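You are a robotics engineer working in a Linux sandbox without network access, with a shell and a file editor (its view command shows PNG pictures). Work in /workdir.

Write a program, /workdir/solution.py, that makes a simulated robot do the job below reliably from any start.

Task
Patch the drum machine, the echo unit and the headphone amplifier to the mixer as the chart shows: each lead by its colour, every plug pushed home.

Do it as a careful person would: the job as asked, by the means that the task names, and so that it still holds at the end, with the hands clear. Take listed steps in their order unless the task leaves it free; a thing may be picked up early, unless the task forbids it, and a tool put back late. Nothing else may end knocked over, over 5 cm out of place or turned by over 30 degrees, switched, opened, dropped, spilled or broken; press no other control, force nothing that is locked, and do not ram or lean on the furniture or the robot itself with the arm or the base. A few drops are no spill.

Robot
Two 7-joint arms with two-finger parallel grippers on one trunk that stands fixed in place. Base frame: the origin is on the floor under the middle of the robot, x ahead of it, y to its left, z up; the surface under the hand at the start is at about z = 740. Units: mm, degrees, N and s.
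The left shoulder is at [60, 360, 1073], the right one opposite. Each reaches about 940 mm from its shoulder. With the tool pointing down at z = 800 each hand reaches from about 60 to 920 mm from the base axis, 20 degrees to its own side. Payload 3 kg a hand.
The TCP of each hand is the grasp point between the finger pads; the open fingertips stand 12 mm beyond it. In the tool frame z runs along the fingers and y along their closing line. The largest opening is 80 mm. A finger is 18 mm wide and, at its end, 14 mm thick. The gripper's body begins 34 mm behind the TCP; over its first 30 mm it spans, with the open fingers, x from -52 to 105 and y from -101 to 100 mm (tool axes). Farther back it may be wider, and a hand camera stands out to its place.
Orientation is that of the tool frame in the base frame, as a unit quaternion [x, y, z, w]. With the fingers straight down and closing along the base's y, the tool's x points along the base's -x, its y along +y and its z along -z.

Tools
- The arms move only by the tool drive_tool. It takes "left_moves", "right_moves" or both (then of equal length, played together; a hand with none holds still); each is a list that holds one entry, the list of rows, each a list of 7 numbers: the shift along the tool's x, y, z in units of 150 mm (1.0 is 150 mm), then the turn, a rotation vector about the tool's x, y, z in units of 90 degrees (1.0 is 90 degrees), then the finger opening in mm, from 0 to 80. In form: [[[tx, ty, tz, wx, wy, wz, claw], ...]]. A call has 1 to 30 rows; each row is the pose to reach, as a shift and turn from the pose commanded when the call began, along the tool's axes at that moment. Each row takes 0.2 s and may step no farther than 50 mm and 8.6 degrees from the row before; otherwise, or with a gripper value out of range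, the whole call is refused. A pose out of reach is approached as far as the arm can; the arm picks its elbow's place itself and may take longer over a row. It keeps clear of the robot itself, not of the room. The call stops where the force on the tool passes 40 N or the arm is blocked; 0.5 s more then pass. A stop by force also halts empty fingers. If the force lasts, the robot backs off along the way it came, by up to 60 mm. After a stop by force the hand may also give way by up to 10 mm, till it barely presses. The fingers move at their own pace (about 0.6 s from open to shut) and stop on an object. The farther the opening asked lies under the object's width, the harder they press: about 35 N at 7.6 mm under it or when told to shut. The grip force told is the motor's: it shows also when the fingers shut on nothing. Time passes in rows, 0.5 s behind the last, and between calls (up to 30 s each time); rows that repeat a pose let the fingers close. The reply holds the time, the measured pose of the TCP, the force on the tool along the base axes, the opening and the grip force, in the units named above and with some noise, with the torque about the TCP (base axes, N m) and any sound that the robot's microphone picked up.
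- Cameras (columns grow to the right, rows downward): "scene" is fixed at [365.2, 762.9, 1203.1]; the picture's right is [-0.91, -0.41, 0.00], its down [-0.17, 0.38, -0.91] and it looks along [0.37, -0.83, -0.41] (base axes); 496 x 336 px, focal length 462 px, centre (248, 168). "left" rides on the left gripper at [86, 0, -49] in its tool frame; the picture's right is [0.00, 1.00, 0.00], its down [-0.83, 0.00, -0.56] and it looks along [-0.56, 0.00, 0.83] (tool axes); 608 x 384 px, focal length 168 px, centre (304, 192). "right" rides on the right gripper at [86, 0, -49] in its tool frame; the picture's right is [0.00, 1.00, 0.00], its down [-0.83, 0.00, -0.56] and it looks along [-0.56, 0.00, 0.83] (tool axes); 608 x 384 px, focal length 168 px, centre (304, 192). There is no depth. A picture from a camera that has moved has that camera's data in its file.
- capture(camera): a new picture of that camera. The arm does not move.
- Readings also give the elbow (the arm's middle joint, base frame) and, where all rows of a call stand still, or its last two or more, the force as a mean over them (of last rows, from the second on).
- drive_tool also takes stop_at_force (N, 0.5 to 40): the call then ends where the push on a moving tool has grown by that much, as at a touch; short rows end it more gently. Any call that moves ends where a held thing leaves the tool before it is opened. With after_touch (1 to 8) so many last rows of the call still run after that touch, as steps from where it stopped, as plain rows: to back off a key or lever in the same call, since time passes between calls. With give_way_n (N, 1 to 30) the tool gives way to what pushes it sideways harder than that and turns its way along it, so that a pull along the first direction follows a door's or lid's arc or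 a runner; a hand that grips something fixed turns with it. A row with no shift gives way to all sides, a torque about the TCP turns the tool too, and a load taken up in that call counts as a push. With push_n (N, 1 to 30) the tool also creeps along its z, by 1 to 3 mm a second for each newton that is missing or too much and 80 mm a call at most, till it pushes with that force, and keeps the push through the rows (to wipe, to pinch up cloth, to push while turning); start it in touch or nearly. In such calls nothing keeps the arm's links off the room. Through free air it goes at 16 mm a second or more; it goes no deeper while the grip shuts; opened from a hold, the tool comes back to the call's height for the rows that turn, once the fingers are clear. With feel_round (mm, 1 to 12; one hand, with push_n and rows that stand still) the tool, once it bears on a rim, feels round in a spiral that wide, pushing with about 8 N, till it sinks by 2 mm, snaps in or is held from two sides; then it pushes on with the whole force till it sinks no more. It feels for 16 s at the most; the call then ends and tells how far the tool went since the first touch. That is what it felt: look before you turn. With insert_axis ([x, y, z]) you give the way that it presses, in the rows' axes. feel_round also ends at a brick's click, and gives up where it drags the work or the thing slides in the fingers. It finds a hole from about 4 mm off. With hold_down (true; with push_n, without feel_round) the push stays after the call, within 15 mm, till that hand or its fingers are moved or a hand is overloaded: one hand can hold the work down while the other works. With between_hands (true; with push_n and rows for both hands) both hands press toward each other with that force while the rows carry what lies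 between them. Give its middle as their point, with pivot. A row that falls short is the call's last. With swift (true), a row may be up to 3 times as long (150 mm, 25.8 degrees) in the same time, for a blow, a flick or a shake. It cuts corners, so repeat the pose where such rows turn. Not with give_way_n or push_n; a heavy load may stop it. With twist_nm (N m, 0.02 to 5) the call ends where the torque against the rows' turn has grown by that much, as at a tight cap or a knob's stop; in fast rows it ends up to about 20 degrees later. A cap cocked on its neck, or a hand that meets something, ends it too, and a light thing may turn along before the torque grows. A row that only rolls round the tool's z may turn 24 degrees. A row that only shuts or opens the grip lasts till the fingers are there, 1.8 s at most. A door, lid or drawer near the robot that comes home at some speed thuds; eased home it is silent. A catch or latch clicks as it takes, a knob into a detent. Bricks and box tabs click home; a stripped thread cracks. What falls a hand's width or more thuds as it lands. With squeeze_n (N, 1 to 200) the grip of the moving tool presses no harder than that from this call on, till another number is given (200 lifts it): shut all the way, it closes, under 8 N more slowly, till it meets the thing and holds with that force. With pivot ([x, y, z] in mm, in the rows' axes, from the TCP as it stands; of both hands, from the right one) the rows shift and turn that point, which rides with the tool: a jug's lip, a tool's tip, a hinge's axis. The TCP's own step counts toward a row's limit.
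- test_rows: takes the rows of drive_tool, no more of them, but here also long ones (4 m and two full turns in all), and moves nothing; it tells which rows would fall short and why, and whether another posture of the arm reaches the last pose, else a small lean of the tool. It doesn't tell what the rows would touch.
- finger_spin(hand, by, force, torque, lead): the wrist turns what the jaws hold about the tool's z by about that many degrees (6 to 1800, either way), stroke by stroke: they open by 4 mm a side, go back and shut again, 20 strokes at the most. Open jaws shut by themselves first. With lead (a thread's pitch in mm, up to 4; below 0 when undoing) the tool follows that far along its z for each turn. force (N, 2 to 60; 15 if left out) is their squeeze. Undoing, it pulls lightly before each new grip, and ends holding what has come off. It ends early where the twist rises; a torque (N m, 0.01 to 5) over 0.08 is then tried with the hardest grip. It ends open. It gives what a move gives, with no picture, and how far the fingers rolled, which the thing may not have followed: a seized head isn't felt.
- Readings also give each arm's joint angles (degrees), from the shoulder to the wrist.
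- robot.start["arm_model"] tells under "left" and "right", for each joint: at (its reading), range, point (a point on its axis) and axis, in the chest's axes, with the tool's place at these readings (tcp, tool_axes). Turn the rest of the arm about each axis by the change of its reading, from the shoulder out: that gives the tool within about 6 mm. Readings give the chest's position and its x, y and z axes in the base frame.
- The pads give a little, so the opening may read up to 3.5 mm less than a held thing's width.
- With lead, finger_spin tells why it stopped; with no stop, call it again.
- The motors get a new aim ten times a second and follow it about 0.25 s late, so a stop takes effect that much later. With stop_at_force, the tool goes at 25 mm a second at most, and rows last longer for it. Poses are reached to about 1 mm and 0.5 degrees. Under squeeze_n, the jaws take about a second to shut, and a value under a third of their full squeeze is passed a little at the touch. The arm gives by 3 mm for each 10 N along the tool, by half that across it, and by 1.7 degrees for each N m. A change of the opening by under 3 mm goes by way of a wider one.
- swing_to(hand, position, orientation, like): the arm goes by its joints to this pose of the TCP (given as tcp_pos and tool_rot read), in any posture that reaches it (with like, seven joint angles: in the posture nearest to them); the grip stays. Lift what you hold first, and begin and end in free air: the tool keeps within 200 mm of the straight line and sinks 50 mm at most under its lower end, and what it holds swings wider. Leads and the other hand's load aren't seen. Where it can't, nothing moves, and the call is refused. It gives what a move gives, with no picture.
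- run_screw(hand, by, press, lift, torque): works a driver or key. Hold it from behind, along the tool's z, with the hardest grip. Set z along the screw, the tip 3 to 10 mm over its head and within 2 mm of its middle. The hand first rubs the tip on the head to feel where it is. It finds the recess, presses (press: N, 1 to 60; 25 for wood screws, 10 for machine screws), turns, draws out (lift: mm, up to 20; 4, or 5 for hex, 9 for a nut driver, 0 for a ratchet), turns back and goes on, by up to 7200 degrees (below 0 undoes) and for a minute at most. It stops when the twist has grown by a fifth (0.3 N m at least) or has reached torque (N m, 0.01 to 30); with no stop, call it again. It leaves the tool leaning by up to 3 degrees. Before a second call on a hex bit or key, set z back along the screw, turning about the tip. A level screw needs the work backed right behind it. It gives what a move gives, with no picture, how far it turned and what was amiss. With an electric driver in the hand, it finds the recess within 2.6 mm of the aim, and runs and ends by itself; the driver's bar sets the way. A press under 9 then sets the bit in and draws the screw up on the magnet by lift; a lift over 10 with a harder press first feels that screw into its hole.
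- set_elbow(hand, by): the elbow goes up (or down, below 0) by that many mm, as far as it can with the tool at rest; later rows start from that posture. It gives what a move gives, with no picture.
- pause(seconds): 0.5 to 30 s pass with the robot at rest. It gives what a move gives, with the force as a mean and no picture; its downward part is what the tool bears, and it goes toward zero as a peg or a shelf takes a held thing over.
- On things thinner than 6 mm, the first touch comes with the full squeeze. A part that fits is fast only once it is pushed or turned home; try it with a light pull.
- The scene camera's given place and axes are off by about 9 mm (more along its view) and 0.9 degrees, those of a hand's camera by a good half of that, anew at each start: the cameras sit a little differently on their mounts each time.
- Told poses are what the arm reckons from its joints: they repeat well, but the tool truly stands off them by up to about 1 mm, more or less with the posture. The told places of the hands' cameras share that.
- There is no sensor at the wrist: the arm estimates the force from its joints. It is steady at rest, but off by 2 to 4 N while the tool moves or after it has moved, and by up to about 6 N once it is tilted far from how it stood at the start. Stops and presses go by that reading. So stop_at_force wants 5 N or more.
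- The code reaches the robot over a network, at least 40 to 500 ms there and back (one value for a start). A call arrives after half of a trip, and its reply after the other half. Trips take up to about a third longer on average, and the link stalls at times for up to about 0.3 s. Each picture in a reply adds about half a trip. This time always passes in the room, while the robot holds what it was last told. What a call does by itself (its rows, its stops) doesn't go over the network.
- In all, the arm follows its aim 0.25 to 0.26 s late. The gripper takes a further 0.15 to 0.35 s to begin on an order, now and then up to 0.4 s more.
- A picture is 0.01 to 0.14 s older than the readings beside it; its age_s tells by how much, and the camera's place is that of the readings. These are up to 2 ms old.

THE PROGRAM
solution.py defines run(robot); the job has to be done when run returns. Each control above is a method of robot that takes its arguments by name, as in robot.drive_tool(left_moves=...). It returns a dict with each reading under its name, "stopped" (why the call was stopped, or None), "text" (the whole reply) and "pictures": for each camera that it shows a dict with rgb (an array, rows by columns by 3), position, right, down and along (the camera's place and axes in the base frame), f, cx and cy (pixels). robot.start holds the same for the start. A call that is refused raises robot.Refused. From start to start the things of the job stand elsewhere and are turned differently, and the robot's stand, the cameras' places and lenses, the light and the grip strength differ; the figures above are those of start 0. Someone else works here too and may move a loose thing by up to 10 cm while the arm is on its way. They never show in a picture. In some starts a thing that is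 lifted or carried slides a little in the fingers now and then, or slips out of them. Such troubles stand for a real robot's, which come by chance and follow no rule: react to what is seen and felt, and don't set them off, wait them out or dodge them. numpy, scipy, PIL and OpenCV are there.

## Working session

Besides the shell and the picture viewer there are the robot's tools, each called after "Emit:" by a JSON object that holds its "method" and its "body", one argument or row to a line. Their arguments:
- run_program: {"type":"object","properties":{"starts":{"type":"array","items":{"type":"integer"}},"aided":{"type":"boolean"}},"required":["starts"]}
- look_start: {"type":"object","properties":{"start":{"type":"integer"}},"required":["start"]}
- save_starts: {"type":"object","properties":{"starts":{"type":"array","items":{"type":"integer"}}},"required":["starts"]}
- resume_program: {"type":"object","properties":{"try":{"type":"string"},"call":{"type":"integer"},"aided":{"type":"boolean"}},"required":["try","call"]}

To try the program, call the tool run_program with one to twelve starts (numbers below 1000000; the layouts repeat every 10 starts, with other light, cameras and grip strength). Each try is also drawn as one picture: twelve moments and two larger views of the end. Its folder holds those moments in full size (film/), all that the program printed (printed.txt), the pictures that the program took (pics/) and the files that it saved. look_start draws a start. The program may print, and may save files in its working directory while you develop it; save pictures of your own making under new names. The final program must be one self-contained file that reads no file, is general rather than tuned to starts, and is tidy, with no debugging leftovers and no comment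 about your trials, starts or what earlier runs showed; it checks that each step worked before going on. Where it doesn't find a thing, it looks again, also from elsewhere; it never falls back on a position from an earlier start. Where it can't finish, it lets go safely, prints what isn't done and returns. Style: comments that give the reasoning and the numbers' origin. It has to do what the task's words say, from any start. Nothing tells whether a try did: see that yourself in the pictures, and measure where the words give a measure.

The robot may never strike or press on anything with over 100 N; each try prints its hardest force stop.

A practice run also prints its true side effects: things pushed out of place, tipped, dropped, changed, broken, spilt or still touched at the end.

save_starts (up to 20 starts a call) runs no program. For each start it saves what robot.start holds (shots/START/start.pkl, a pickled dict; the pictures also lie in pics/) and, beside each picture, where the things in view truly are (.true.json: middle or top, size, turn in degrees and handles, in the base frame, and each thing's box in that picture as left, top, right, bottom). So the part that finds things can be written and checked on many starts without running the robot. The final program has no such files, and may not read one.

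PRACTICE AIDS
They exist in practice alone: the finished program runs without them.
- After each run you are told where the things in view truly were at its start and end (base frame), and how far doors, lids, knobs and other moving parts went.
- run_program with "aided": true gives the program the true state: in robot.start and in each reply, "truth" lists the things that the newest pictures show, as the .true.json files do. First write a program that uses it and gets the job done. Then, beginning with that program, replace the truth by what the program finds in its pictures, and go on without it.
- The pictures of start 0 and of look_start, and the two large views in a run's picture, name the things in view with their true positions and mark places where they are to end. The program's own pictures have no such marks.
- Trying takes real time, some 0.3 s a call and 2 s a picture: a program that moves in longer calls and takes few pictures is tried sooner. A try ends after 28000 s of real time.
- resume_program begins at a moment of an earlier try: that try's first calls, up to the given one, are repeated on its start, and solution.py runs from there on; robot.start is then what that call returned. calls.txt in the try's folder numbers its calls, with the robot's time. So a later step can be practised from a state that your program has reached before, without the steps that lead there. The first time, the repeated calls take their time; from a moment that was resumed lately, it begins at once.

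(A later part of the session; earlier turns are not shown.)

Emit:
{"method": "run_program", "body": {
  "starts": [20,24,25,26]
}}

```text
start 20: the program ran to its end; ended at 1986 s after 1105 calls; force stops 2, the hardest at 40 N; side effects: none; picture: runs/024_start20/film.png
truly, at the start (base frame, mm): red patch lead middle [716.0, 115.0, 743.0]; red jack plug middle [669.0, 277.0, 747.0], turned 109.0 degrees; red jack plug middle [763.0, -48.0, 746.0], turned -1.0 degrees; orange patch lead middle [800.0, 170.0, 743.0]; orange jack plug middle [803.0, 339.0, 746.0], turned 178.0 degrees; orange jack plug middle [797.0, 1.0, 746.0], turned 0.0 degrees; yellow patch lead middle [871.0, 90.0, 745.0]; yellow jack plug middle [928.0, 249.0, 746.0], turned 165.0 degrees; yellow jack plug middle [811.0, -69.0, 746.0], turned -19.0 degrees; green patch lead middle [870.0, 127.0, 743.0]; green jack plug middle [871.0, 293.0, 746.0], turned -21.0 degrees; green jack plug middle [860.0, -39.0, 746.0], turned -47.0 degrees; blue patch lead middle [767.0, -347.0, 744.0]; blue jack plug middle [749.0, -179.0, 746.0], turned -178.0 degrees; blue jack plug middle [783.0, -515.0, 746.0], turned -6.0 degrees; purple patch lead middle [766.0, -368.0, 743.0]
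truly, at the end (base frame, mm): red patch lead middle [736.0, 76.0, 852.0]; red jack plug middle [701.0, 114.0, 796.0], turned -81.0 degrees; red jack plug middle [693.0, -9.0, 804.0], turned 142.0 degrees; orange patch lead middle [695.0, 56.0, 817.0]; orange jack plug middle [659.0, 118.0, 796.0], turned -139.0 degrees; orange jack plug middle [650.0, -7.0, 801.0], turned -176.0 degrees; yellow patch lead middle [693.0, 3.0, 881.0]; yellow jack plug middle [697.0, 72.0, 796.0], turned -83.0 degrees; yellow jack plug middle [691.0, -55.0, 801.0], turned 145.0 degrees; green patch lead middle [686.0, 14.0, 819.0]; green jack plug middle [655.0, 76.0, 796.0], turned -93.0 degrees; green jack plug middle [647.0, -52.0, 801.0], turned 129.0 degrees; blue patch lead middle [724.0, -223.0, 876.0]; blue jack plug middle [685.0, -150.0, 801.0], turned 45.0 degrees; blue jack plug middle [707.0, -292.0, 796.0], turned -92.0 degrees; purple patch lead middle [695.0, -225.0, 832.0]
All eight leads are patched.

start 24: the program ran to its end; ended at 5407 s after 3393 calls; force stops 8, the hardest at 57 N; side effects: mix mixer was pushed out of place; picture: runs/024_start24/film.png
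truly, at the start (base frame, mm): red patch lead middle [758.0, 233.0, 743.0]; red jack plug middle [756.0, 402.0, 746.0], turned 179.0 degrees; red jack plug middle [761.0, 64.0, 746.0], turned 179.0 degrees; orange patch lead middle [796.0, 238.0, 743.0]; orange jack plug middle [797.0, 407.0, 746.0], turned 179.0 degrees; orange jack plug middle [796.0, 69.0, 746.0], turned 1.0 degrees; yellow patch lead middle [837.0, 221.0, 743.0]; yellow jack plug middle [842.0, 390.0, 746.0], turned 178.0 degrees; yellow jack plug middle [831.0, 52.0, 746.0], turned -1.0 degrees; green patch lead middle [901.0, 193.0, 743.0]; green jack plug middle [931.0, 360.0, 746.0], turned 173.0 degrees; green jack plug middle [872.0, 27.0, 746.0], turned 170.0 degrees; blue patch lead middle [758.0, -248.0, 744.0]; blue jack plug middle [764.0, -80.0, 746.0], turned 167.0 degrees; blue jack plug middle [762.0, -417.0, 746.0], turned -72.0 degrees; purple patch lead middle [790.0, -187.0, 743.0]
truly, at the end (base frame, mm): red patch lead middle [764.0, 207.0, 839.0]; red jack plug middle [736.0, 125.0, 802.0], turned -76.0 degrees; red jack plug middle [745.0, 335.0, 803.0], turned -171.0 degrees; orange patch lead middle [850.0, 156.0, 743.0]; orange jack plug middle [864.0, 42.0, 746.0], turned 137.0 degrees; yellow patch lead middle [637.0, 277.0, 766.0]; yellow jack plug middle [717.0, 220.0, 796.0], turned -165.0 degrees; yellow jack plug middle [660.0, 308.0, 752.0], turned -160.0 degrees; green patch lead middle [917.0, 166.0, 743.0]; green jack plug middle [860.0, 18.0, 746.0], turned -43.0 degrees; blue patch lead middle [969.0, -317.0, 767.0]; blue jack plug middle [942.0, -247.0, 796.0], turned -153.0 degrees; purple patch lead middle [667.0, -513.0, 748.0]; purple jack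 plug middle [681.0, -611.0, 746.0], turned 113.0 degrees; purple jack plug middle [727.0, -475.0, 748.0], turned -167.0 degrees; pink patch lead middle [861.0, -400.0, 765.0]
Not done: the black lead is not in RIGHT of the mixer.

start 25: the program ran to its end; ended at 2007 s after 1179 calls; force stops 0; side effects: none; picture: runs/024_start25/film.png
truly, at the start (base frame, mm): red patch lead middle [747.0, 114.0, 743.0]; red jack plug middle [740.0, 283.0, 746.0], turned -179.0 degrees; red jack plug middle [755.0, -55.0, 746.0], turned -179.0 degrees; orange patch lead middle [782.0, 63.0, 743.0]; orange jack plug middle [779.0, 232.0, 746.0], turned -180.0 degrees; orange jack plug middle [786.0, -106.0, 746.0], turned 2.0 degrees; yellow patch lead middle [828.0, 120.0, 743.0]; yellow jack plug middle [822.0, 289.0, 746.0], turned -178.0 degrees; yellow jack plug middle [835.0, -49.0, 746.0], turned 3.0 degrees; green patch lead middle [877.0, 42.0, 743.0]; green jack plug middle [913.0, 207.0, 746.0], turned 171.0 degrees; green jack plug middle [841.0, -123.0, 746.0], turned 167.0 degrees; blue patch lead middle [743.0, -373.0, 743.0]; blue jack plug middle [758.0, -205.0, 746.0], turned -6.0 degrees; blue jack plug middle [726.0, -542.0, 746.0], turned -27.0 degrees; purple patch lead middle [823.0, -275.0, 745.0]
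truly, at the end (base frame, mm): red patch lead middle [717.0, 25.0, 880.0]; red jack plug middle [688.0, 75.0, 796.0], turned -93.0 degrees; red jack plug middle [706.0, -53.0, 801.0], turned 130.0 degrees; orange patch lead middle [672.0, 28.0, 880.0]; orange jack plug middle [645.0, 77.0, 796.0], turned -91.0 degrees; orange jack plug middle [663.0, -51.0, 801.0], turned 131.0 degrees; yellow patch lead middle [732.0, -16.0, 862.0]; yellow jack plug middle [687.0, 33.0, 796.0], turned -93.0 degrees; yellow jack plug middle [704.0, -98.0, 801.0], turned 128.0 degrees; green patch lead middle [691.0, -10.0, 848.0]; green jack plug middle [644.0, 34.0, 796.0], turned 87.0 degrees; green jack plug middle [661.0, -96.0, 801.0], turned 1.0 degrees; blue patch lead middle [726.0, -281.0, 871.0]; blue jack plug middle [700.0, -193.0, 801.0], turned 41.0 degrees; blue jack plug middle [696.0, -340.0, 796.0], turned -90.0 degrees; purple patch lead middle [683.0, -276.0, 859.0]
All eight leads are patched.

start 26: the program ran to its end; ended at 1478 s after 848 calls; force stops 0; side effects: none; picture: runs/024_start26/film.png
truly, at the start (base frame, mm): red patch lead middle [765.0, 168.0, 743.0]; red jack plug middle [765.0, 337.0, 746.0], turned 178.0 degrees; red jack plug middle [766.0, -1.0, 746.0], turned 178.0 degrees; orange patch lead middle [783.0, 88.0, 743.0]; orange jack plug middle [792.0, 257.0, 746.0], turned 176.0 degrees; orange jack plug middle [773.0, -80.0, 746.0], turned -2.0 degrees; yellow patch lead middle [812.0, 189.0, 743.0]; yellow jack plug middle [807.0, 358.0, 746.0], turned -179.0 degrees; yellow jack plug middle [816.0, 20.0, 746.0], turned 3.0 degrees; green patch lead middle [874.0, 150.0, 743.0]; green jack plug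 middle [874.0, 319.0, 746.0], turned -177.0 degrees; green jack plug middle [873.0, -19.0, 746.0], turned 179.0 degrees; blue patch lead middle [770.0, -332.0, 744.0]; blue jack plug middle [769.0, -163.0, 746.0], turned 26.0 degrees; blue jack plug middle [777.0, -501.0, 746.0], turned -86.0 degrees; purple patch lead middle [799.0, -326.0, 743.0]
truly, at the end (base frame, mm): red patch lead middle [713.0, 56.0, 884.0]; red jack plug middle [698.0, 112.0, 796.0], turned -100.0 degrees; red jack plug middle [697.0, -7.0, 801.0], turned 135.0 degrees; orange patch lead middle [667.0, 61.0, 884.0]; orange jack plug middle [656.0, 119.0, 796.0], turned -99.0 degrees; orange jack plug middle [654.0, -8.0, 801.0], turned 137.0 degrees; yellow patch lead middle [714.0, 22.0, 880.0]; yellow jack plug middle [692.0, 71.0, 796.0], turned -100.0 degrees; yellow jack plug middle [698.0, -52.0, 801.0], turned 134.0 degrees; green patch lead middle [640.0, 19.0, 827.0]; green jack plug middle [650.0, 77.0, 796.0], turned -98.0 degrees; green jack plug middle [655.0, -53.0, 801.0], turned 136.0 degrees; blue patch lead middle [727.0, -222.0, 867.0]; blue jack plug middle [700.0, -147.0, 801.0], turned 46.0 degrees; blue jack plug middle [678.0, -285.0, 796.0], turned -84.0 degrees; purple patch lead middle [688.0, -227.0, 827.0]
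All eight leads are patched.
```

```bash
cd /workdir && ls && wc -l src/*.py && python tr.py 024
```

```text
__pycache__
build.sh
cal.pkl
cal0.pkl
cal0.py
crop.py
dev.py
exp.py
ik.py
kin.py
lib0.py
mkres.py
mont.py
pics
plugs.pkl
runs
seg.py
shots
solution.py
src
src_v1
src_v2
src_v3
start0
sv.py
t1.py
t10.py
t11.py
t12.py
t13.py
t14.py
t15.py
t16.py
t17.py
t18.py
t19.py
t2.py
t20.py
t21.py
t22.py
t23.py
t24.py
t25.py
t26.py
t27.py
t28.py
t29.py
t3.py
t30.py
t31.py
t32.py
t33.py
t34.py
t35.py
t4.py
t5.py
t6.py
t7.py
t8.py
t9.py
tools.py
tr.py
v
z_dev.py
   93 src/a_base.py
  183 src/b_boxes.py
  245 src/c_leads.py
  106 src/d_room.py
  187 src/e_arms.py
  132 src/f_grasp.py
  620 src/g_job.py
 1566 total
024_start20 clean: 4 DONE
    yel c25 v16  rake 
    yel c41 v20  rake 
    yel c58 v24  rake 
    yel c75 v28  rake 
    yel c92 v32  rake 
    yel c109 v36  rake 
    yel c126 v40  rake 
    yel c145 v44  rake 
    yel c162 v48  rake 
    red c179 v52  free_lead  <the drum machine stands on a lead and has no plug yet to lift it by>
    red c196 v58  free_lead  <the drum machine stands on a lead and has no plug yet to lift it by>
    red c227 v72  free_lead  <the drum machine stands on a lead and has no plug yet to lift it by>
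    gre c259 v86  plough30 |pSp|pSp
    blu c456 v110  plough20 |pSp|pS
    red c829 v158  free_lead 
    red c854 v164 |ppS|pppS
    yel c979 v188 |pppS|pppS <All eight leads are patched.>
024_start24 clean: 2 NOT DONE
    gre c211 v40  rake 
    gre c227 v44  <the green plug lies less handily than it seemed from afar>
    gre c250 v52  rake 
    gre c282 v64 ! pop 498.9 285  track drum machine [ 67.7 -71.5 0. -22. ]  <no loose green plug in sight>! pop 538.4 313
    gre c317 v78   track drum machine [ -7. -15.9 0. -5.9]  <no loose green plug in sight>
    ora c349 v92  rake  <the plug lies where the hand cannot get at it>
    ora c364 v98  rake  <the plug lies where the hand cannot get at it>! thud 663.3 393
    ora c396 v112  rake  <the plug lies where the hand cannot get at it>
    blu c428 v126 |pSp| <SEND of the mixer is not in sight> lay_down 
    blu c533 v144   track drum machine [ 43.8 -43.5 0. -24.4]  <the fingers did not shut on the blue barrel alone>
    blu c579 v160  rake  <the plug lies where the hand cannot get at it>
    pur c610 v174 | <OUT of the echo unit is not in sight>! thud 1130.3 686 lay_down 
    pur c697 v190  plough30  <stopped in row 2 (right hand): the force on the tool passed its limit >
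    pur c735 v206  rake 
    pur c767 v218 | <OUT of the echo unit is not in sight>! thud 1373.0 831 lay_down 
    pin c843 v234 |pS| <LEFT of the mixer is not in sight> lay_down 
    pin c940 v252  rake  <stopped in row 15 (right hand): the force on the tool passed its limit> lay_down 
    pin c977 v266  rake  <stopped in row 15 (right hand): the force on the tool passed its limit> lay_down 
    bla c1013 v280  <no loose black plug in sight>
    bla c1044 v294  <no loose black plug in sight>
    bla c1076 v308  <no loose black plug in sight>
    gre c1108 v322  rake  <the plug lies where the hand cannot get at it>
    gre c1123 v328  rake  <the plug lies where the hand cannot get at it>
    gre c1155 v342  rake  <the plug lies where the hand cannot get at it>
    ora c1188 v356  rake  <the plug lies where the hand cannot get at it>
    ora c1204 v362  rake  <the plug lies where the hand cannot get at it>
    ora c1236 v376  rake  <the plug lies where the hand cannot get at it>
    blu c1268 v390  rake  <the plug lies where the hand cannot get at it>
    blu c1283 v396  rake  <the plug lies where the hand cannot get at it>
    blu c1315 v410  rake  <the plug lies where the hand cannot get at it>
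    pur c1346 v424  <stopped in row 3 (right hand): the force on the tool passed its limit >
    pur c1367 v432  <the hanging purple plug is not in sight> <the hanging purple plug is not in sight> <the hanging purple plug is not in sight> <the lower purple plug was not caught> lay_down  <the right hand fell short of
    pur c1451 v454  rake  <the plug lies where the hand cannot get at it>
    pin c1482 v468  <stopped in row 2 (right hand): the force on the tool passed its limit >
    pin c1505 v476  rake 
    pin c1537 v488 ! pop, thud 2502.5 1556| <LEFT of the mixer is not in sight> lay_down 
    pin c1596 v502 | <LEFT of the mixer is not in sight> lay_down 
    bla c1672 v524  <no loose black plug in sight>
    bla c1703 v538  <no loose black plug in sight>
    bla c1735 v552  <no loose black plug in sight>
    gre c1767 v566  rake  <the plug lies where the hand cannot get at it>
    ora c1783 v572  rake  <the plug lies where the hand cannot get at it>
    ora c1799 v578  rake  <the plug lies where the hand cannot get at it>
    ora c1831 v592  rake  <the plug lies where the hand cannot get at it>
    blu c1863 v606  rake 
    blu c1879 v610  rake  <stopped in row 4 (right hand): the force on the tool passed its limit > lay_down 
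    blu c1917 v624  rake  <stopped in row 5 (right hand): the force on the tool passed its limit > lay_down 
    pur c1953 v638  rake 
    pur c1984 v642  rake 
    pin c2010 v646 |  track mixer [117.6 -80.5 0. 0. ]  <LEFT of the mixer is not in sight> lay_down 
    pin c2073 v660 |  track mixer [166.6 -23.9 0. -28.2] pp| <the right hand fell short of [ 915. -206.  847.]> lay_down ! thud 3475.5 2160
    bla c2161 v681  <no loose black plug in sight>
    bla c2193 v695  <no loose black plug in sight>
    bla c2224 v709  <no loose black plug in sight>
    gre c2275 v731  rake  <the plug lies where the hand cannot get at it>
    gre c2290 v737  rake  <the plug lies where the hand cannot get at it>
    gre c2322 v751  rake  <the plug lies where the hand cannot get at it>
    ora c2354 v765  rake  <the plug lies where the hand cannot get at it>
    ora c2386 v779  rake  <the plug lies where the hand cannot get at it>
    ora c2418 v793  rake  <the plug lies where the hand cannot get at it>
    blu c2451 v807   track drum machine [-0.9 3.1 0. 3.3]  rake  <the plug lies where the hand cannot get at it>
    blu c2483 v821  rake  <the plug lies where the hand cannot get at it>
    blu c2514 v835  rake  <the plug lies where the hand cannot get at it>
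    pur c2546 v849 | <OUT of the echo unit is not in sight>! thud 4165.8 2613 lay_down 
    pur c2623 v865  <the fingers met something beside the purple plug>
    pur c2663 v881   track mixer [ 82.2 -53.9 0. 11.8]  <the hanging purple plug is not in sight> <the second hand missed the pin> <the left hand fell short of [ 715.  -31. 1159.]> <the lower purple plug was not caught> lay_
    pin c2762 v903  rake  <the plug lies where the hand cannot get at it>
    pin c2778 v909 | <the right hand fell short of [1019. -261.  847.]> lay_down 
    pin c2848 v926 | <the right hand fell short of [1019. -261.  847.]> lay_down 
    bla c2918 v943  <no loose black plug in sight>
    bla c2950 v957  <no loose black plug in sight>
    bla c2981 v971  <no loose black plug in sight>
    gre c3014 v985  rake  <the plug lies where the hand cannot get at it>
    gre c3029 v991  rake  <the plug lies where the hand cannot get at it>
    ora c3061 v1005  rake  <the plug lies where the hand cannot get at it>
    ora c3093 v1019  rake  <the plug lies where the hand cannot get at it>
    blu c3125 v1033  <no loose blue plug in sight>
    blu c3158 v1047  <no loose blue plug in sight>
    pur c3191 v1061  <no loose purple plug in sight>
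    pur c3224 v1075  <no loose purple plug in sight>
    pin c3258 v1089  rake  <the plug lies where the hand cannot get at it>
    pin c3273 v1095  <the fingers met something beside the pink plug>
    bla c3311 v1111  <no loose black plug in sight>
    bla c3343 v1125  <no loose black plug in sight> <the green lead is not in TOM of the drum machine.> <the green lead is not in CH 4 of the mixer.> <the orange lead is not in SNARE of the drum machine.> <the orange lead is
024_start25 clean: 8 DONE
    gre c212 v40  rake 
    gre c228 v44  <the green plug lies less handily than it seemed from afar>
    gre c249 v52  rake 
    bla c753 v124  <no loose black plug in sight>
    bla c785 v138  <no loose black plug in sight>
    bla c816 v152  rake 
    bla c847 v164  rake 
    bla c878 v176  <the black plug is not where it seemed from afar>
    bla c915 v192  rake 
    bla c946 v204  rake  <the plug lies where the hand cannot get at it>
    bla c978 v218  rake 
    bla c1009 v230  <no loose black plug in sight>
024_start26 clean: 6 DONE
    blu c393 v64  plough40 |ppS|pSp
    pin c578 v88  <stopped in row 2 (left hand): the held thing left the tool; the comman> lay_down  <the right hand fell short of [ 758. -280. 1335.]>
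    pin c638 v98 ! thud 1123.8 639|pS|pS
```

```bash
cd /workdir && cat src/g_job.py
```

```text
# ---------------------------------------------------------------- the job

# The chart, back row of jacks first: the hand leans over the front row to reach it.
PATCH = {
    "yellow": (("drum machine", "HAT"), ("mixer", "CH 3")),
    "red": (("drum machine", "KICK"), ("mixer", "CH 1")),
    "green": (("drum machine", "TOM"), ("mixer", "CH 4")),
    "orange": (("drum machine", "SNARE"), ("mixer", "CH 2")),
    "blue": (("echo unit", "IN"), ("mixer", "SEND")),
    "purple": (("echo unit", "OUT"), ("mixer", "RETURN")),
    "pink": (("headphone amp", "LEFT"), ("mixer", "LEFT")),
    "black": (("headphone amp", "RIGHT"), ("mixer", "RIGHT")),
}

# Poses (x, y, z, yaw, pitch, roll) for the left and the right hand that show the desk from many sides.
SURVEY = [
    ((680, 260, 900, 0, 15, 0), (680, -240, 900, 0, 15, 0)),
    ((690, 90, 900, 0, 15, 0), (690, -420, 900, 0, 15, 0)),
    ((790, 240, 900, 0, 0, 0), (790, -260, 900, 0, 0, 0)),
    ((720, 150, 880, -80, 10, 0), (720, -330, 880, 80, 10, 0)),
    ((700, 230, 920, 60, 10, -15), (700, -300, 920, -60, 10, 15)),
    ((640, 150, 860, 0, -15, 0), (640, -300, 860, 0, -15, 0)),
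    ((740, 30, 930, 0, 0, 0), (740, -450, 930, 0, 0, 0)),
    ((740, 350, 930, 0, 0, 0), (740, -130, 930, 0, 0, 0)),
]
CRUISE = DESK + 240.0  # over the loops of plugged leads
LEAN = 22.0            # of the hand as it plugs in: the cable passes the palm, the camera clears the knobs
HOLD = 20.0            # from the barrel's face back to the TCP: the fingertips end 5.5 mm over the panel
TIP_UP = 12.0          # of a plug that is handed over
LEAD = 338.0           # from barrel to barrel
HANDING = -102.0       # where a handed plug's pin points, for the left hand: across the desk, a little to the front


def from_behind(axis, camera):
    """Tool axes that hold a plug as for plugging in, with the camera to the given side of it."""
    camera = unit(camera - axis * (camera @ axis))
    return np.column_stack([camera, np.cross(axis, camera), axis]) @ turn([0, 1, 0], -LEAN)


def across(axis, toward):
    """Tool axes that pinch a pin from the side, slanting 10 degrees to its barrel, with the camera on the pin's side."""
    toward = unit(toward - axis * (toward @ axis))
    return np.column_stack([axis, np.cross(toward, axis), toward]) @ turn([0, 1, 0], -10)


def on_barrel(width):
    """The pads give a little: the 12 mm barrel reads 11, a pin or a cable 2.5."""
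    return 9.3 < width < 12.8


class Job:
    def __init__(self, robot):
        self.arms = Arms(robot)
        self.room = None
        self.missed = {colour: [] for colour in PATCH}        # colour: places where a grasp has failed
        self.offsets = dict.fromkeys(HANDS, np.zeros(3))      # hand: TCP from the hole when the pin is in it

    # ------------------------------------------------------------ getting about

    def route(self, hand, tcp, axes, height=CRUISE):
        """Up, across and down."""
        here, now = self.arms.pose(hand)
        corners = [within_reach(hand, [*here[:2], max(here[2], height)], now),
                   within_reach(hand, [*tcp[:2], max(tcp[2], height)], axes)]
        return corners + [(np.array(tcp, float), axes)]

    def travel(self, hand, tcp, axes, height=CRUISE):
        self.arms.follow({hand: self.route(hand, tcp, axes, height)})

    def park(self, *hands):
        """Out to the side. The elbow creeps round from move to move, and is put back on top here."""
        places = {hand: np.array([690.0, 520 * SIDE[hand], 1030.0]) for hand in hands}
        self.arms.follow({hand: self.route(hand, places[hand], tool(0)) for hand in hands})
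        for hand in hands:
            if abs(self.arms.joints(hand)[2]) > 10:
                self.arms.swing(hand, places[hand], tool(0), like=[-14, 20, 0, 105, 0, 55, -14])

    # ------------------------------------------------------------ looking

    def survey(self, shift):
        views = []
        for poses in SURVEY:
            self.arms.follow({hand: [within_reach(hand, np.add(p[:3], shift), tool(*p[3:]))]
                              for hand, p in zip(HANDS, poses)})
            views += [self.arms.look(hand) for hand in HANDS]
        boxes = find_boxes(views[:4] + views[10:])
        if len(boxes) < len(PANELS):
            raise Trouble("not all four boxes were found")
        self.arms.mounts, self.arms.whites, boxes = calibrate(views, boxes)
        for view in views:
            view.white = self.arms.whites[view.hand]
        chart = find_chart([views[i] for i in (2, 3, 4, 5, 12, 15)], boxes)
        if chart is None:
            raise Trouble("the chart was not found")
        self.room = Room(boxes, chart, find_desk_edge([views[i] for i in (0, 1, 2, 3, 10, 11)], boxes))

    def scan(self, hand, places):
        """Look down at the desk from these places of the TCP."""
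        views = []
        self.arms.opening[hand] = 80.0
        for place in places:
            self.travel(hand, *within_reach(hand, place, tool(0)), place[2] if views else CRUISE)
            views.append(self.arms.look(hand))
        return views

    def loose_plugs(self, views, colour, low, high):
        """Without the plugs that are in, and without dark things beyond the desk or a lead's length."""
        room = self.room
        anchors = [room.jack(key) for key in PATCH[colour] if key in room.plugged]
        return [p for p in find_plugs(views, room.boxes, colour, low, high)
                if room.chart.distance(p.middle) > 3 and p.middle[0] > room.edge + 10
                and all(np.linalg.norm(p.middle - anchor) < LEAD - 30 for anchor in anchors)
                and all(np.linalg.norm(p.middle - room.jack(key) - BARREL * UP) > 22 for key in room.plugged)]

    def search(self, hand, colour, jack, wide):
        """The loose plugs of a colour and the views that show them: first where the lead is likely to lie."""
        side, edge = SIDE[hand], self.room.edge
        places = [(790, jack[1] + side * out, DESK + 180) for out in (270, 160, 30, -110)]
        views, ys = self.scan(hand, places), [place[1] for place in places]
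        plugs = self.loose_plugs(views, colour, (edge, min(ys) - 130, LYING), (980, max(ys) + 130, LYING + 20))
        if wide or not plugs:
            ys = jack[1] + side * np.array([-200, -70, 60, 190, 320])
            views += self.scan(hand, [(660, y, CRUISE) for y in ys] + [(780, y, CRUISE) for y in ys[::-2]])
            for box in self.room.boxes.values():
                self.room.track(box, [v for v in views if np.linalg.norm(v.eye - box.middle) < 300])
            plugs = self.loose_plugs(views, colour, (edge, jack[1] - 450, LYING), (980, jack[1] + 450, DESK + 100))
        if not plugs:
            raise Trouble(f"no loose {colour} plug in sight")
        return plugs, views

    # ------------------------------------------------------------ a lead under a box

    def trapping_box(self, views, colour, plugs):
        """The box that stands on this lead, its side, and how far from its back the cable goes in; or None."""
        depths = np.arange(0.0, 90)
        for box, side in itertools.product(self.room.boxes.values(), (-1, 1)):
            # One plug lies beside the box, and its cable heads for it.
            if not any(box.distance(p.middle) < 170 and side * box.local(p.middle)[1] > box.half[1]
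                       and box.local(p.middle)[0] < box.half[0] and side * p.axis[1] > 0 for p in plugs):
                continue
            wall = np.array([[box.place(box.half[0] - d, side * (box.half[1] + out)) for d in depths] for out in (4, 6)])
            wall[..., 2] = DESK + 2
            shown = agreed(seen_in(views, self.room.boxes, colour, [colour_maps(v)[colour] for v in views], wall)).mean(0)
            # Short of the foot's middle, 12 mm in, a cable slides out by itself.
            if shown.max() - np.median(shown) > 0.3 and shown.argmax() > 8:
                return box, side, depths[shown.argmax()]
        return None

    def free_lead(self, box, side, depth):
        """One hand tips the box up by a plug that is home in it, while the other sweeps the cable out behind."""
        arms, hand = self.arms, "left" if side > 0 else "right"
        helper, ahead = OTHER[hand], heading(box.yaw)
        handles = [key for key in self.room.plugged if key[0] == box.name]
        if not handles:
            raise Trouble(f"the {box.name} stands on a lead and has no plug yet to lift it by")
        jack = self.room.jack(max(handles, key=lambda key: box.panel["jacks"][key[1]][0]))
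        tips = box.place(box.half[0] - depth - 38, side * (box.half[1] + 20))
        stroke = [finger_pose(tips + way * ahead, tool(box.yaw - 90 * side, -25), DESK - 3) for way in (0, depth + 56)]
        self.touch_down(hand, *stroke[0])
        axes, tcp = tool(box.yaw, -LEAN), jack + HOLD * UP
        arms.opening[helper] = 26.0
        self.travel(helper, tcp + 40 * UP - 45 * ahead, axes)
        arms.follow({helper: [(tcp + 8 * UP - 22 * ahead, axes), (tcp, axes)]}, step=8)
        try:
            if not on_barrel(arms.grip(helper, 0)):
                raise Trouble("the standing plug was missed")
            # The box tips 9 degrees on its front feet, 12 mm in from the edge. The plug has some
            # 8 degrees of play in its jack, so the hand rolls by more to bring the far corner up too.
            feet = box.place(12 - box.half[0], 0, DESK - box.middle[2])
            tip = turn(heading(box.yaw + 90), -9)
            roll = turn(ahead, 13 * side) @ tip
            arms.move(helper, feet + tip @ (jack - feet) + roll @ (HOLD * UP), roll @ axes, step=3)
            self.mark("lifted", *HANDS)
            self.sweep(hand, stroke)
            self.mark("shifted", hand)
        finally:
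            if self.holds(helper):
                arms.move(helper, tcp + 2 * UP, axes, step=3)
                arms.feel(helper, -14 * UP, 14)
        self.let_go(helper)
        self.park(helper)
        self.lift_off(hand, ahead)
        self.mark("back", hand)

    # ------------------------------------------------------------ taking a plug from the desk

    def touch_down(self, hand, tcp, axes):
        self.arms.opening[hand] = 0.0
        self.travel(hand, *within_reach(hand, tcp - 24 * axes[:, 2], axes))
        self.arms.feel(hand, tcp - self.arms.pose(hand)[0], 6, step=1.5)

    def sweep(self, hand, poses):
        """From a touch of the desk along the poses, 1.2 mm over it: the rubber pads stick where they rub."""
        arms = self.arms
        rise = (arms.pose(hand)[0][2] - poses[0][0][2] + 1.2) * UP
        arms.move(hand, poses[0][0] + rise, poses[0][1])
        for tcp, axes in poses[1:]:
            for _ in range(4):
                if not arms.drive({hand: arms.path(hand, [(tcp + rise, axes)], 5)[:30]}, stop_at_force=12)["stopped"]:
                    break
                self.mark("rubbed", hand)
                arms.move(hand, arms.pose(hand)[0] + 1.5 * UP)
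                rise += 0.8 * UP

    def lift_off(self, hand, stroke):
        tcp, axes = self.arms.pose(hand)
        self.arms.follow({hand: [within_reach(hand, tcp - 4 * unit(stroke) + up * UP, axes) for up in (10, 60)]}, step=14)

    def rake(self, hand, poses):
        if not poses:
            raise Trouble("the plug lies where the hand cannot get at it")
        self.touch_down(hand, *poses[0])
        self.sweep(hand, poses)
        self.mark("raked", hand)
        self.lift_off(hand, poses[-1][0] - poses[0][0])

    def take(self, hand, colour, grasp, clutter, overhead):
        """Look at the plug from close by too, and grip its barrel; returns the plug in the tool's axes."""
        arms = self.arms
        arms.opening[hand] = grasp.opening
        self.travel(hand, *within_reach(hand, grasp.tcp - 105 * grasp.axes[:, 2], grasp.axes))
        views = [arms.look(hand)]
        arms.move(hand, *within_reach(hand, grasp.tcp - 42 * grasp.axes[:, 2], grasp.axes))
        views.append(arms.look(hand))
        low, high = grasp.plug.middle - [18, 18, 10], grasp.plug.middle + [18, 18, 10]
        plugs = self.loose_plugs(views + overhead, colour, np.maximum(low, [0, -np.inf, LYING]), high)
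        if not plugs:
            raise Trouble(f"the {colour} plug is not where it seemed from afar")
        # Fingertips that stay 4.7 mm up pass over another lead's cable, and still have the barrel's flank.
        spares = (4.7, 1.5) if crowded(views, self.room.boxes, colour, plugs[0]) else (1.5,)
        plan = next(filter(None, (choose_grasp(self.room, hand, plugs[0], clutter, spare) for spare in spares)), None)
        self.mark("note", "spares", spares, plugs[0].middle, plugs[0].score, plan and plan[1].tcp)
        if not plan:
            raise Trouble(f"the {colour} plug lies less handily than it seemed from afar")
        grasp = plan[1]
        others = [plug for other in PATCH if other != colour and self.open_ends(other) for plug in
                  self.loose_plugs(views + overhead, other, plugs[0].middle - [70, 110, 0], plugs[0].middle + [70, 110, 5])]
        start = run_up(self.room, hand, grasp, others)
        self.mark("note", "run up", np.linalg.norm(start - grasp.tcp), *[o.middle - plugs[0].middle for o in others])
        arms.opening[hand] = grasp.opening
        arms.move(hand, *within_reach(hand, start - 42 * grasp.axes[:, 2], grasp.axes))
        arms.move(hand, start - 14 * grasp.axes[:, 2], grasp.axes, step=12)
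        # Sliding in from beyond the pin, a finger shoves a plug that lies too close out of the way.
        for goal in (start, grasp.tcp) if np.any(start != grasp.tcp) else (start,):
            arms.feel(hand, goal - arms.pose(hand)[0], 12)
            if np.linalg.norm(arms.pose(hand)[0] - goal) > 5:
                raise Trouble(f"the fingers met something beside the {colour} plug")
        if len(spares) > 1:
            arms.settle(hand, grasp.tcp, grasp.axes)
        if not on_barrel(arms.grip(hand, 0)):
            self.mark("note", "width", arms.width(hand))
            arms.grip(hand, grasp.opening)
            raise Trouble(f"the fingers did not shut on the {colour} barrel alone")
        self.mark("taken", hand)
        tcp, axes = arms.pose(hand)
        arms.move(hand, tcp + 20 * UP, step=10)
        return Plug(grasp.held.middle + (grasp.tcp - tcp) @ axes * [1, 0, 1], grasp.held.axis)

    # ------------------------------------------------------------ turning it in the hand

    def retake(self, hand, plug, axes):
        """Take the barrel from behind, as for plugging in, while the other hand holds the pin."""
        arms, helper = self.arms, OTHER[hand]
        tcp = plug.at(BARREL - HOLD)
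        arms.opening[hand] = 28.0
        arms.move(hand, *within_reach(hand, tcp + 40 * axes[:, 0] - 35 * axes[:, 2], axes))
        self.mark("behind", hand, helper)
        arms.move(hand, tcp, axes, step=10)
        arms.settle(hand, tcp, axes)
        if not on_barrel(arms.grip(hand, 0)):
            arms.grip(hand, 28)
            raise Trouble("the plug was not taken from the other hand")
< truncated lines 275-343 >
...")
        return plugs[0]

    def catch(self, hand, colour):
        """The lead hangs from one hand, and the other takes its lower plug by the pin; returns it in that hand's axes."""
        arms, helper, side = self.arms, OTHER[hand], SIDE[hand]
        waiting = (np.array([590.0, -90 * side, DESK + 400]), tool(65 * side, -80))
        arms.follow({hand: [within_reach(hand, [700, 0, DESK + 640], arms.pose(hand)[1])], helper: [waiting]}, step=28)
        for attempt in range(3):
            if not on_barrel(arms.width(hand)):
                raise Trouble("the plug slipped out")
            try:
                # The cable bends down over 60 mm.
                plug = self.find_hanging(helper, colour, arms.pose(hand)[0] + [5, 60 * side, -298])
                axes = across(plug.axis, heading(90 * side))
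                # The pin lies 3 mm beyond the TCP, and a finger's flank 10 mm from its middle line at that slant.
                tcp = plug.at(BARREL + 10) - 3 * axes[:, 2]
                arms.opening[helper] = 36.0
                arms.follow({helper: [(tcp - 90 * axes[:, 2], axes), (tcp - 30 * axes[:, 2], axes)]})
                self.pinch(helper, tcp, axes, plug.axis)
                self.mark("caught", helper)
                tcp, axes = arms.pose(helper)
                return Plug((plug.middle - tcp) @ axes * [1, 0, 1], plug.axis @ axes * [1, 0, 1])
            except Trouble as trouble:
                print(f"{colour} lead: {trouble}")
                tcp, axes = arms.pose(helper)
                arms.follow({helper: [(tcp - 70 * axes[:, 2], axes), waiting],
                             hand: [within_reach(hand, [680, 20 * side * attempt, DESK + 655], arms.pose(hand)[1])]}, step=20)
        raise Trouble(f"the lower {colour} plug was not caught")

    def carry(self, hand, key):
        """Bring both ends to the jack, never more than 260 mm apart: one hand pin down, the other beside it."""
        arms, helper, side = self.arms, OTHER[hand], SIDE[hand]
        jack, axes = self.room.jack(key), tool(self.room.boxes[key[0]].yaw, -LEAN)
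        vise, waiting = arms.pose(helper)[0], tool(78 * side, -45)
        arms.move(hand, vise + [-20, 10 * side, 210], step=24)
        # The helper keeps farther from the robot, so that the cable stays behind the first hand.
        arms.follow({hand: [(vise + [-60, 70 * side, 140], axes)], helper: [(vise + [20, -70 * side, 10], waiting)]})
        self.mark("carried", hand, helper)
        for height, helper_height in ((290, 260), (200, 185)):
            arms.follow({hand: [(jack + [-30, 0, height], axes)],
                         helper: [within_reach(helper, jack + [25, -205 * side, helper_height], waiting)]})
        self.mark("carried", hand, helper)

    def hand_back(self, hand, held, jack):
        """The helper brings the caught plug over its jack, and the first hand takes it."""
        arms, helper = self.arms, OTHER[hand]
        place, axes = within_reach(helper, jack + [20, 0, 185], arms.pose(helper)[1])
        # The plug's place is best known along the helper's closing line, so the first hand closes across that.
        axis = axes @ held.axis
        behind = from_behind(axis, -np.sign(axes[0, 1]) * axes[:, 1])
        arms.move(hand, place - 110 * axis + 60 * behind[:, 0], behind)
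        arms.move(helper, place, axes)
        if not self.holds(helper):
            raise Trouble("the plug slipped out")
        tcp, axes = arms.pose(helper)
        self.retake(hand, Plug(tcp + axes @ held.middle, axis), behind)

    # ------------------------------------------------------------ plugging in

    def aim(self, hand, key):
        """Bring the plug over its jack, pin down, and find the hole; returns it and the tool's axes."""
        arms, box = self.arms, self.room.boxes[key[0]]
        axes, hover = tool(box.yaw, -LEAN), self.room.jack(key) - 30 * heading(box.yaw)
        corners = [within_reach(hand, [*hover[:2], min(arms.pose(hand)[0][2], DESK + 225)], axes)]
        for height, yaw in ((50, 0), (100, 14), (100, -14)):
            corners.append(within_reach(hand, hover + (HOLD + PIN + height) * UP, tool(box.yaw + yaw, -LEAN)))
            arms.follow({hand: corners}, step=24)
            if not on_barrel(arms.width(hand)):
                raise Trouble("the plug slipped out")
            self.mark("hover", hand)
            self.room.track(box, [arms.look(hand)], lost=yaw != 0)
            axes, jack, corners = tool(box.yaw + yaw, -LEAN), self.room.jack(key), []
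            arms.move(hand, jack + (HOLD + PIN + 22) * UP, axes, step=16)
            hole = centre_jack(arms.look(hand), jack, 9.0)
            if hole is not None:
                box.middle += hole - jack
                return hole, axes
        raise Trouble(f"{key[1]} of the {key[0]} is not in sight")

    def push_home(self, hand, hole, axes):
        """Lower the pin into the hole and push until the jack snaps, at about 10 N; False if it does not."""
        arms = self.arms

        def short():
            return arms.pose(hand)[0][2] - hole[2] - HOLD

        def snapped(reply):
            self.mark("push", hand, reply=reply, hole=hole)
            return "snap" in str(reply.get("heard"))

        arms.settle(hand, hole + self.offsets[hand] + (HOLD + PIN + 9) * UP, axes, 0.4)
        home = snapped(arms.feel(hand, -(short() + 4) * UP, 8))
        if not home and short() > 5:
            down = list(map(float, -UP @ axes))
            home = snapped(arms.drive({hand: [arms.pose(hand)] * 2}, push_n=16, feel_round=6, insert_axis=down))
            if not home and short() > 7:
                return False
        home = snapped(arms.feel(hand, -(max(short(), 0) + 14) * UP, 16)) or home
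        if not home:
            # The fingertips may have met the panel first: take the barrel higher up.
            arms.grip(hand, 18)
            arms.move(hand, arms.pose(hand)[0] + 6 * UP, step=4)
            return on_barrel(arms.grip(hand, 0)) and snapped(arms.feel(hand, -20 * UP, 22))
        # The two arms' small errors put each pin off the TCP in much the same way.
        self.offsets[hand] = (self.offsets[hand] + (arms.pose(hand)[0] - hole) * [1, 1, 0]) / 2
        return True

    def let_go(self, hand):
        """Back off a standing plug toward the robot, where its cable is not, and rise."""
        arms = self.arms
        arms.grip(hand, 20)
        tcp, axes = arms.pose(hand)
        arms.move(hand, tcp - 30 * axes[:, 2], step=10)
        arms.follow({hand: [(tcp - 90 * axes[:, 2], axes), within_reach(hand, [tcp[0] - 35, tcp[1], CRUISE], tool(0))]})

    # ------------------------------------------------------------ lead by lead

    def near_hand(self, colour):
        outer, inner = PATCH[colour]
        return "left" if self.room.jack(outer)[1] > self.room.jack(inner)[1] else "right"

    def open_ends(self, colour):
        return [key for key in PATCH[colour] if key not in self.room.plugged]

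    def anchor(self, colour):
        """The jack that holds the lead, or else the first one that it goes to."""
        return self.room.jack(min(PATCH[colour], key=lambda key: key not in self.room.plugged))

    def plug_one(self, colour, wide):
        """Put one more plug of this lead in, or clear the way for it."""
        room, hand, ends = self.room, self.near_hand(colour), self.open_ends(colour)
        side, tethered, anchor = SIDE[hand], len(ends) == 1, self.anchor(colour)
        if abs(self.arms.joints(hand)[2]) > 40:
            self.park(hand)
        plugs, views = self.search(hand, colour, anchor, wide)
        trap = not tethered and self.trapping_box(views, colour, plugs)
        if trap:
            return self.free_lead(*trap)
        clutter = clutter_measure(views, room.boxes, colour)
        plans = [choose_grasp(room, hand, plug, clutter) for plug in plugs
                 if all(np.linalg.norm(plug.middle - place) > 12 for place in self.missed[colour])]
        plans = [(cost + 15 * (1 - grasp.plug.score), grasp) for cost, grasp in filter(None, plans)]
        self.mark("plans", plugs=plugs, plans=plans)
        # Under a patched lead the hand may hook it and drag its box along, so that is the last resort.
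        in_the_open = [plan for plan in plans if not room.arched(plan[1].tcp)]
        if not in_the_open:
            stroke = choose_stroke(room, hand, [plug for plug in plugs[:2] if not room.arched(plug.middle)])
            if not stroke and not plans:
                stroke = choose_stroke(room, hand, plugs[:2])
            if stroke or not plans:
                self.missed[colour] = []
                return self.rake(hand, stroke)
        grasp = min(in_the_open or plans, key=lambda plan: plan[0])[1]
        self.missed[colour].append(grasp.plug.middle)
        held = self.take(hand, colour, grasp, clutter, views)
        self.missed[colour] = []
        # The cable stays behind the boxes until it hangs free.
        x, y, z = self.arms.pose(hand)[0]
        x = max(x, room.back() + 45)
        if tethered:
            place = np.array([min(anchor[0] + 20, 710), np.clip(anchor[1], -300, 300), DESK + 290])
            self.regrip(hand, held, [(x, y, max(z, DESK + 120)), (x, (y + place[1]) / 2, DESK + 250)], place)
        else:
            self.regrip(hand, held, [(x, y, DESK + up) for up in (120, 370, 570)], np.array([640.0, 180 * side, DESK + 580]))
            # The outer end goes first. The other way round, the cable would curl under the second plug.
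            caught = self.catch(hand, colour)
            self.carry(hand, ends[0])
            self.plug_in(hand, colour, ends[0])
            self.hand_back(hand, caught, room.jack(ends[1]))
        self.park(OTHER[hand])
        return self.plug_in(hand, colour, ends[-1])

    def plug_in(self, hand, colour, key):
        for _ in range(2):
            if self.push_home(hand, *self.aim(hand, key)):
                self.room.plugged[key] = colour
                self.let_go(hand)
                self.mark("left", hand)
                return
            self.arms.move(hand, self.arms.pose(hand)[0] + 60 * UP, step=10)
        raise Trouble(f"the {colour} plug did not go into {key[1]}")

    def holds(self, hand):
        return self.arms.opening[hand] == 0 and self.arms.width(hand) > 1.2

    def lay_down(self, hand, colour):
        """Put the held lead on the desk behind the boxes, stretched out as far as it is free."""
        outer, inner = map(self.room.jack, PATCH[colour])
        x, out, free = self.room.back() + 55, SIDE[hand] * np.array([0, 1, 0]), len(self.open_ends(colour)) == 2
        if hand != self.near_hand(colour):
            # The helper reaches no farther than the mixer, and stays over its plugs.
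            spot, axes = np.array([x, inner[1], DESK + 120]) + 40 * out, tool(-78 * SIDE[hand], -45)
            return self.travel(hand, *within_reach(hand, spot, axes), DESK + 570 if free else CRUISE)
        spot = np.array([x, outer[1], DESK + 48]) + (310 if free else 170) * out
        # The hand slants toward its shoulder, to reach that far.
        axes = tool(bearing(shoulder(hand) - spot), 20)
        if free:
            self.travel(hand, *within_reach(hand, spot - 270 * out + 300 * UP, axes), DESK + 570)
            self.arms.move(hand, *within_reach(hand, spot, axes), step=24)
        else:
            self.travel(hand, *within_reach(hand, spot, axes))

    def recover(self, colour):
        """Lay down whatever is held, and bring both hands clear."""
        arms = self.arms
        keeper = max((hand for hand in HANDS if self.holds(hand)), key=arms.width, default=None)
        for hand in sorted(HANDS, key=lambda hand: hand == keeper):
            for attempt in range(2):
                try:
                    if hand == keeper and attempt == 0:
                        self.lay_down(hand, colour)
                    if arms.opening[hand] == 0:
                        arms.grip(hand, 24)
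                    tcp, axes = arms.pose(hand)
                    arms.move(hand, *within_reach(hand, tcp - 70 * axes[:, 2] + 40 * attempt * UP, axes), step=14)
                    self.park(hand)
                    break
                except Trouble as trouble:
                    print(f"The {hand} hand was held up on its way clear: {trouble}")

    def inspect(self):
        """Look at all panels once more: a jack whose hole shows in two pictures has lost its plug."""
        for hand in HANDS:
            keys = [key for key, colour in self.room.plugged.items() if self.near_hand(colour) == hand]
            ys = [self.room.jack(key)[1] for key in keys]
            views = self.scan(hand, [(660, y, CRUISE) for y in np.linspace(min(ys), max(ys), 4)]) if keys else []
            self.park(hand)
            for key in keys:
                if sum(centre_jack(view, self.room.jack(key), 5.0) is not None for view in views) > 1:
                    print(f"{key[1]} of the {key[0]} is open again")
                    del self.room.plugged[key]

    def patch_all(self, most_steps):
        """A lead that has failed three times waits for the others, which may be what is in its way."""
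        setbacks, steps, wide, last = dict.fromkeys(PATCH, 0), dict.fromkeys(PATCH, 0), False, None
        while todo := [colour for colour in PATCH if self.open_ends(colour) and steps[colour] < most_steps]:
            colour = min(todo, key=lambda colour: setbacks[colour] // 3)
            steps[colour] += 1
            try:
                if last and self.near_hand(last) != self.near_hand(colour):
                    self.park(self.near_hand(last))
                self.plug_one(colour, wide and colour == last)
                wide = False
            except Trouble as trouble:
                print(f"{colour} lead: {trouble}")
                self.mark("trouble", *HANDS)
                self.recover(colour)
                setbacks[colour] += 1
                wide = True
            last = colour


def run(robot):
    job = Job(robot)
    try:
        for shift in ((0, 0, 0), (-25, 45, 25), (-25, -45, 25)):
            try:
                job.survey(shift)
                break
            except Trouble as trouble:
                print(f"Looking over the desk: {trouble}")
        job.park(*HANDS)
        if job.room is None:
            print("Not done: the boxes were not found, so no lead is patched.")
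            return
        for most_steps in (9, 5):
            job.patch_all(most_steps)
            job.park(*HANDS)
            job.inspect()
            if not any(map(job.open_ends, PATCH)):
                print("All eight leads are patched.")
                return
    except Trouble as trouble:
        print(f"The arms were held up: {trouble}")
    for colour in PATCH:
        for box, label in job.open_ends(colour) if job.room else PATCH[colour]:
            print(f"Not done: the {colour} lead is not in {label} of the {box}.")
```

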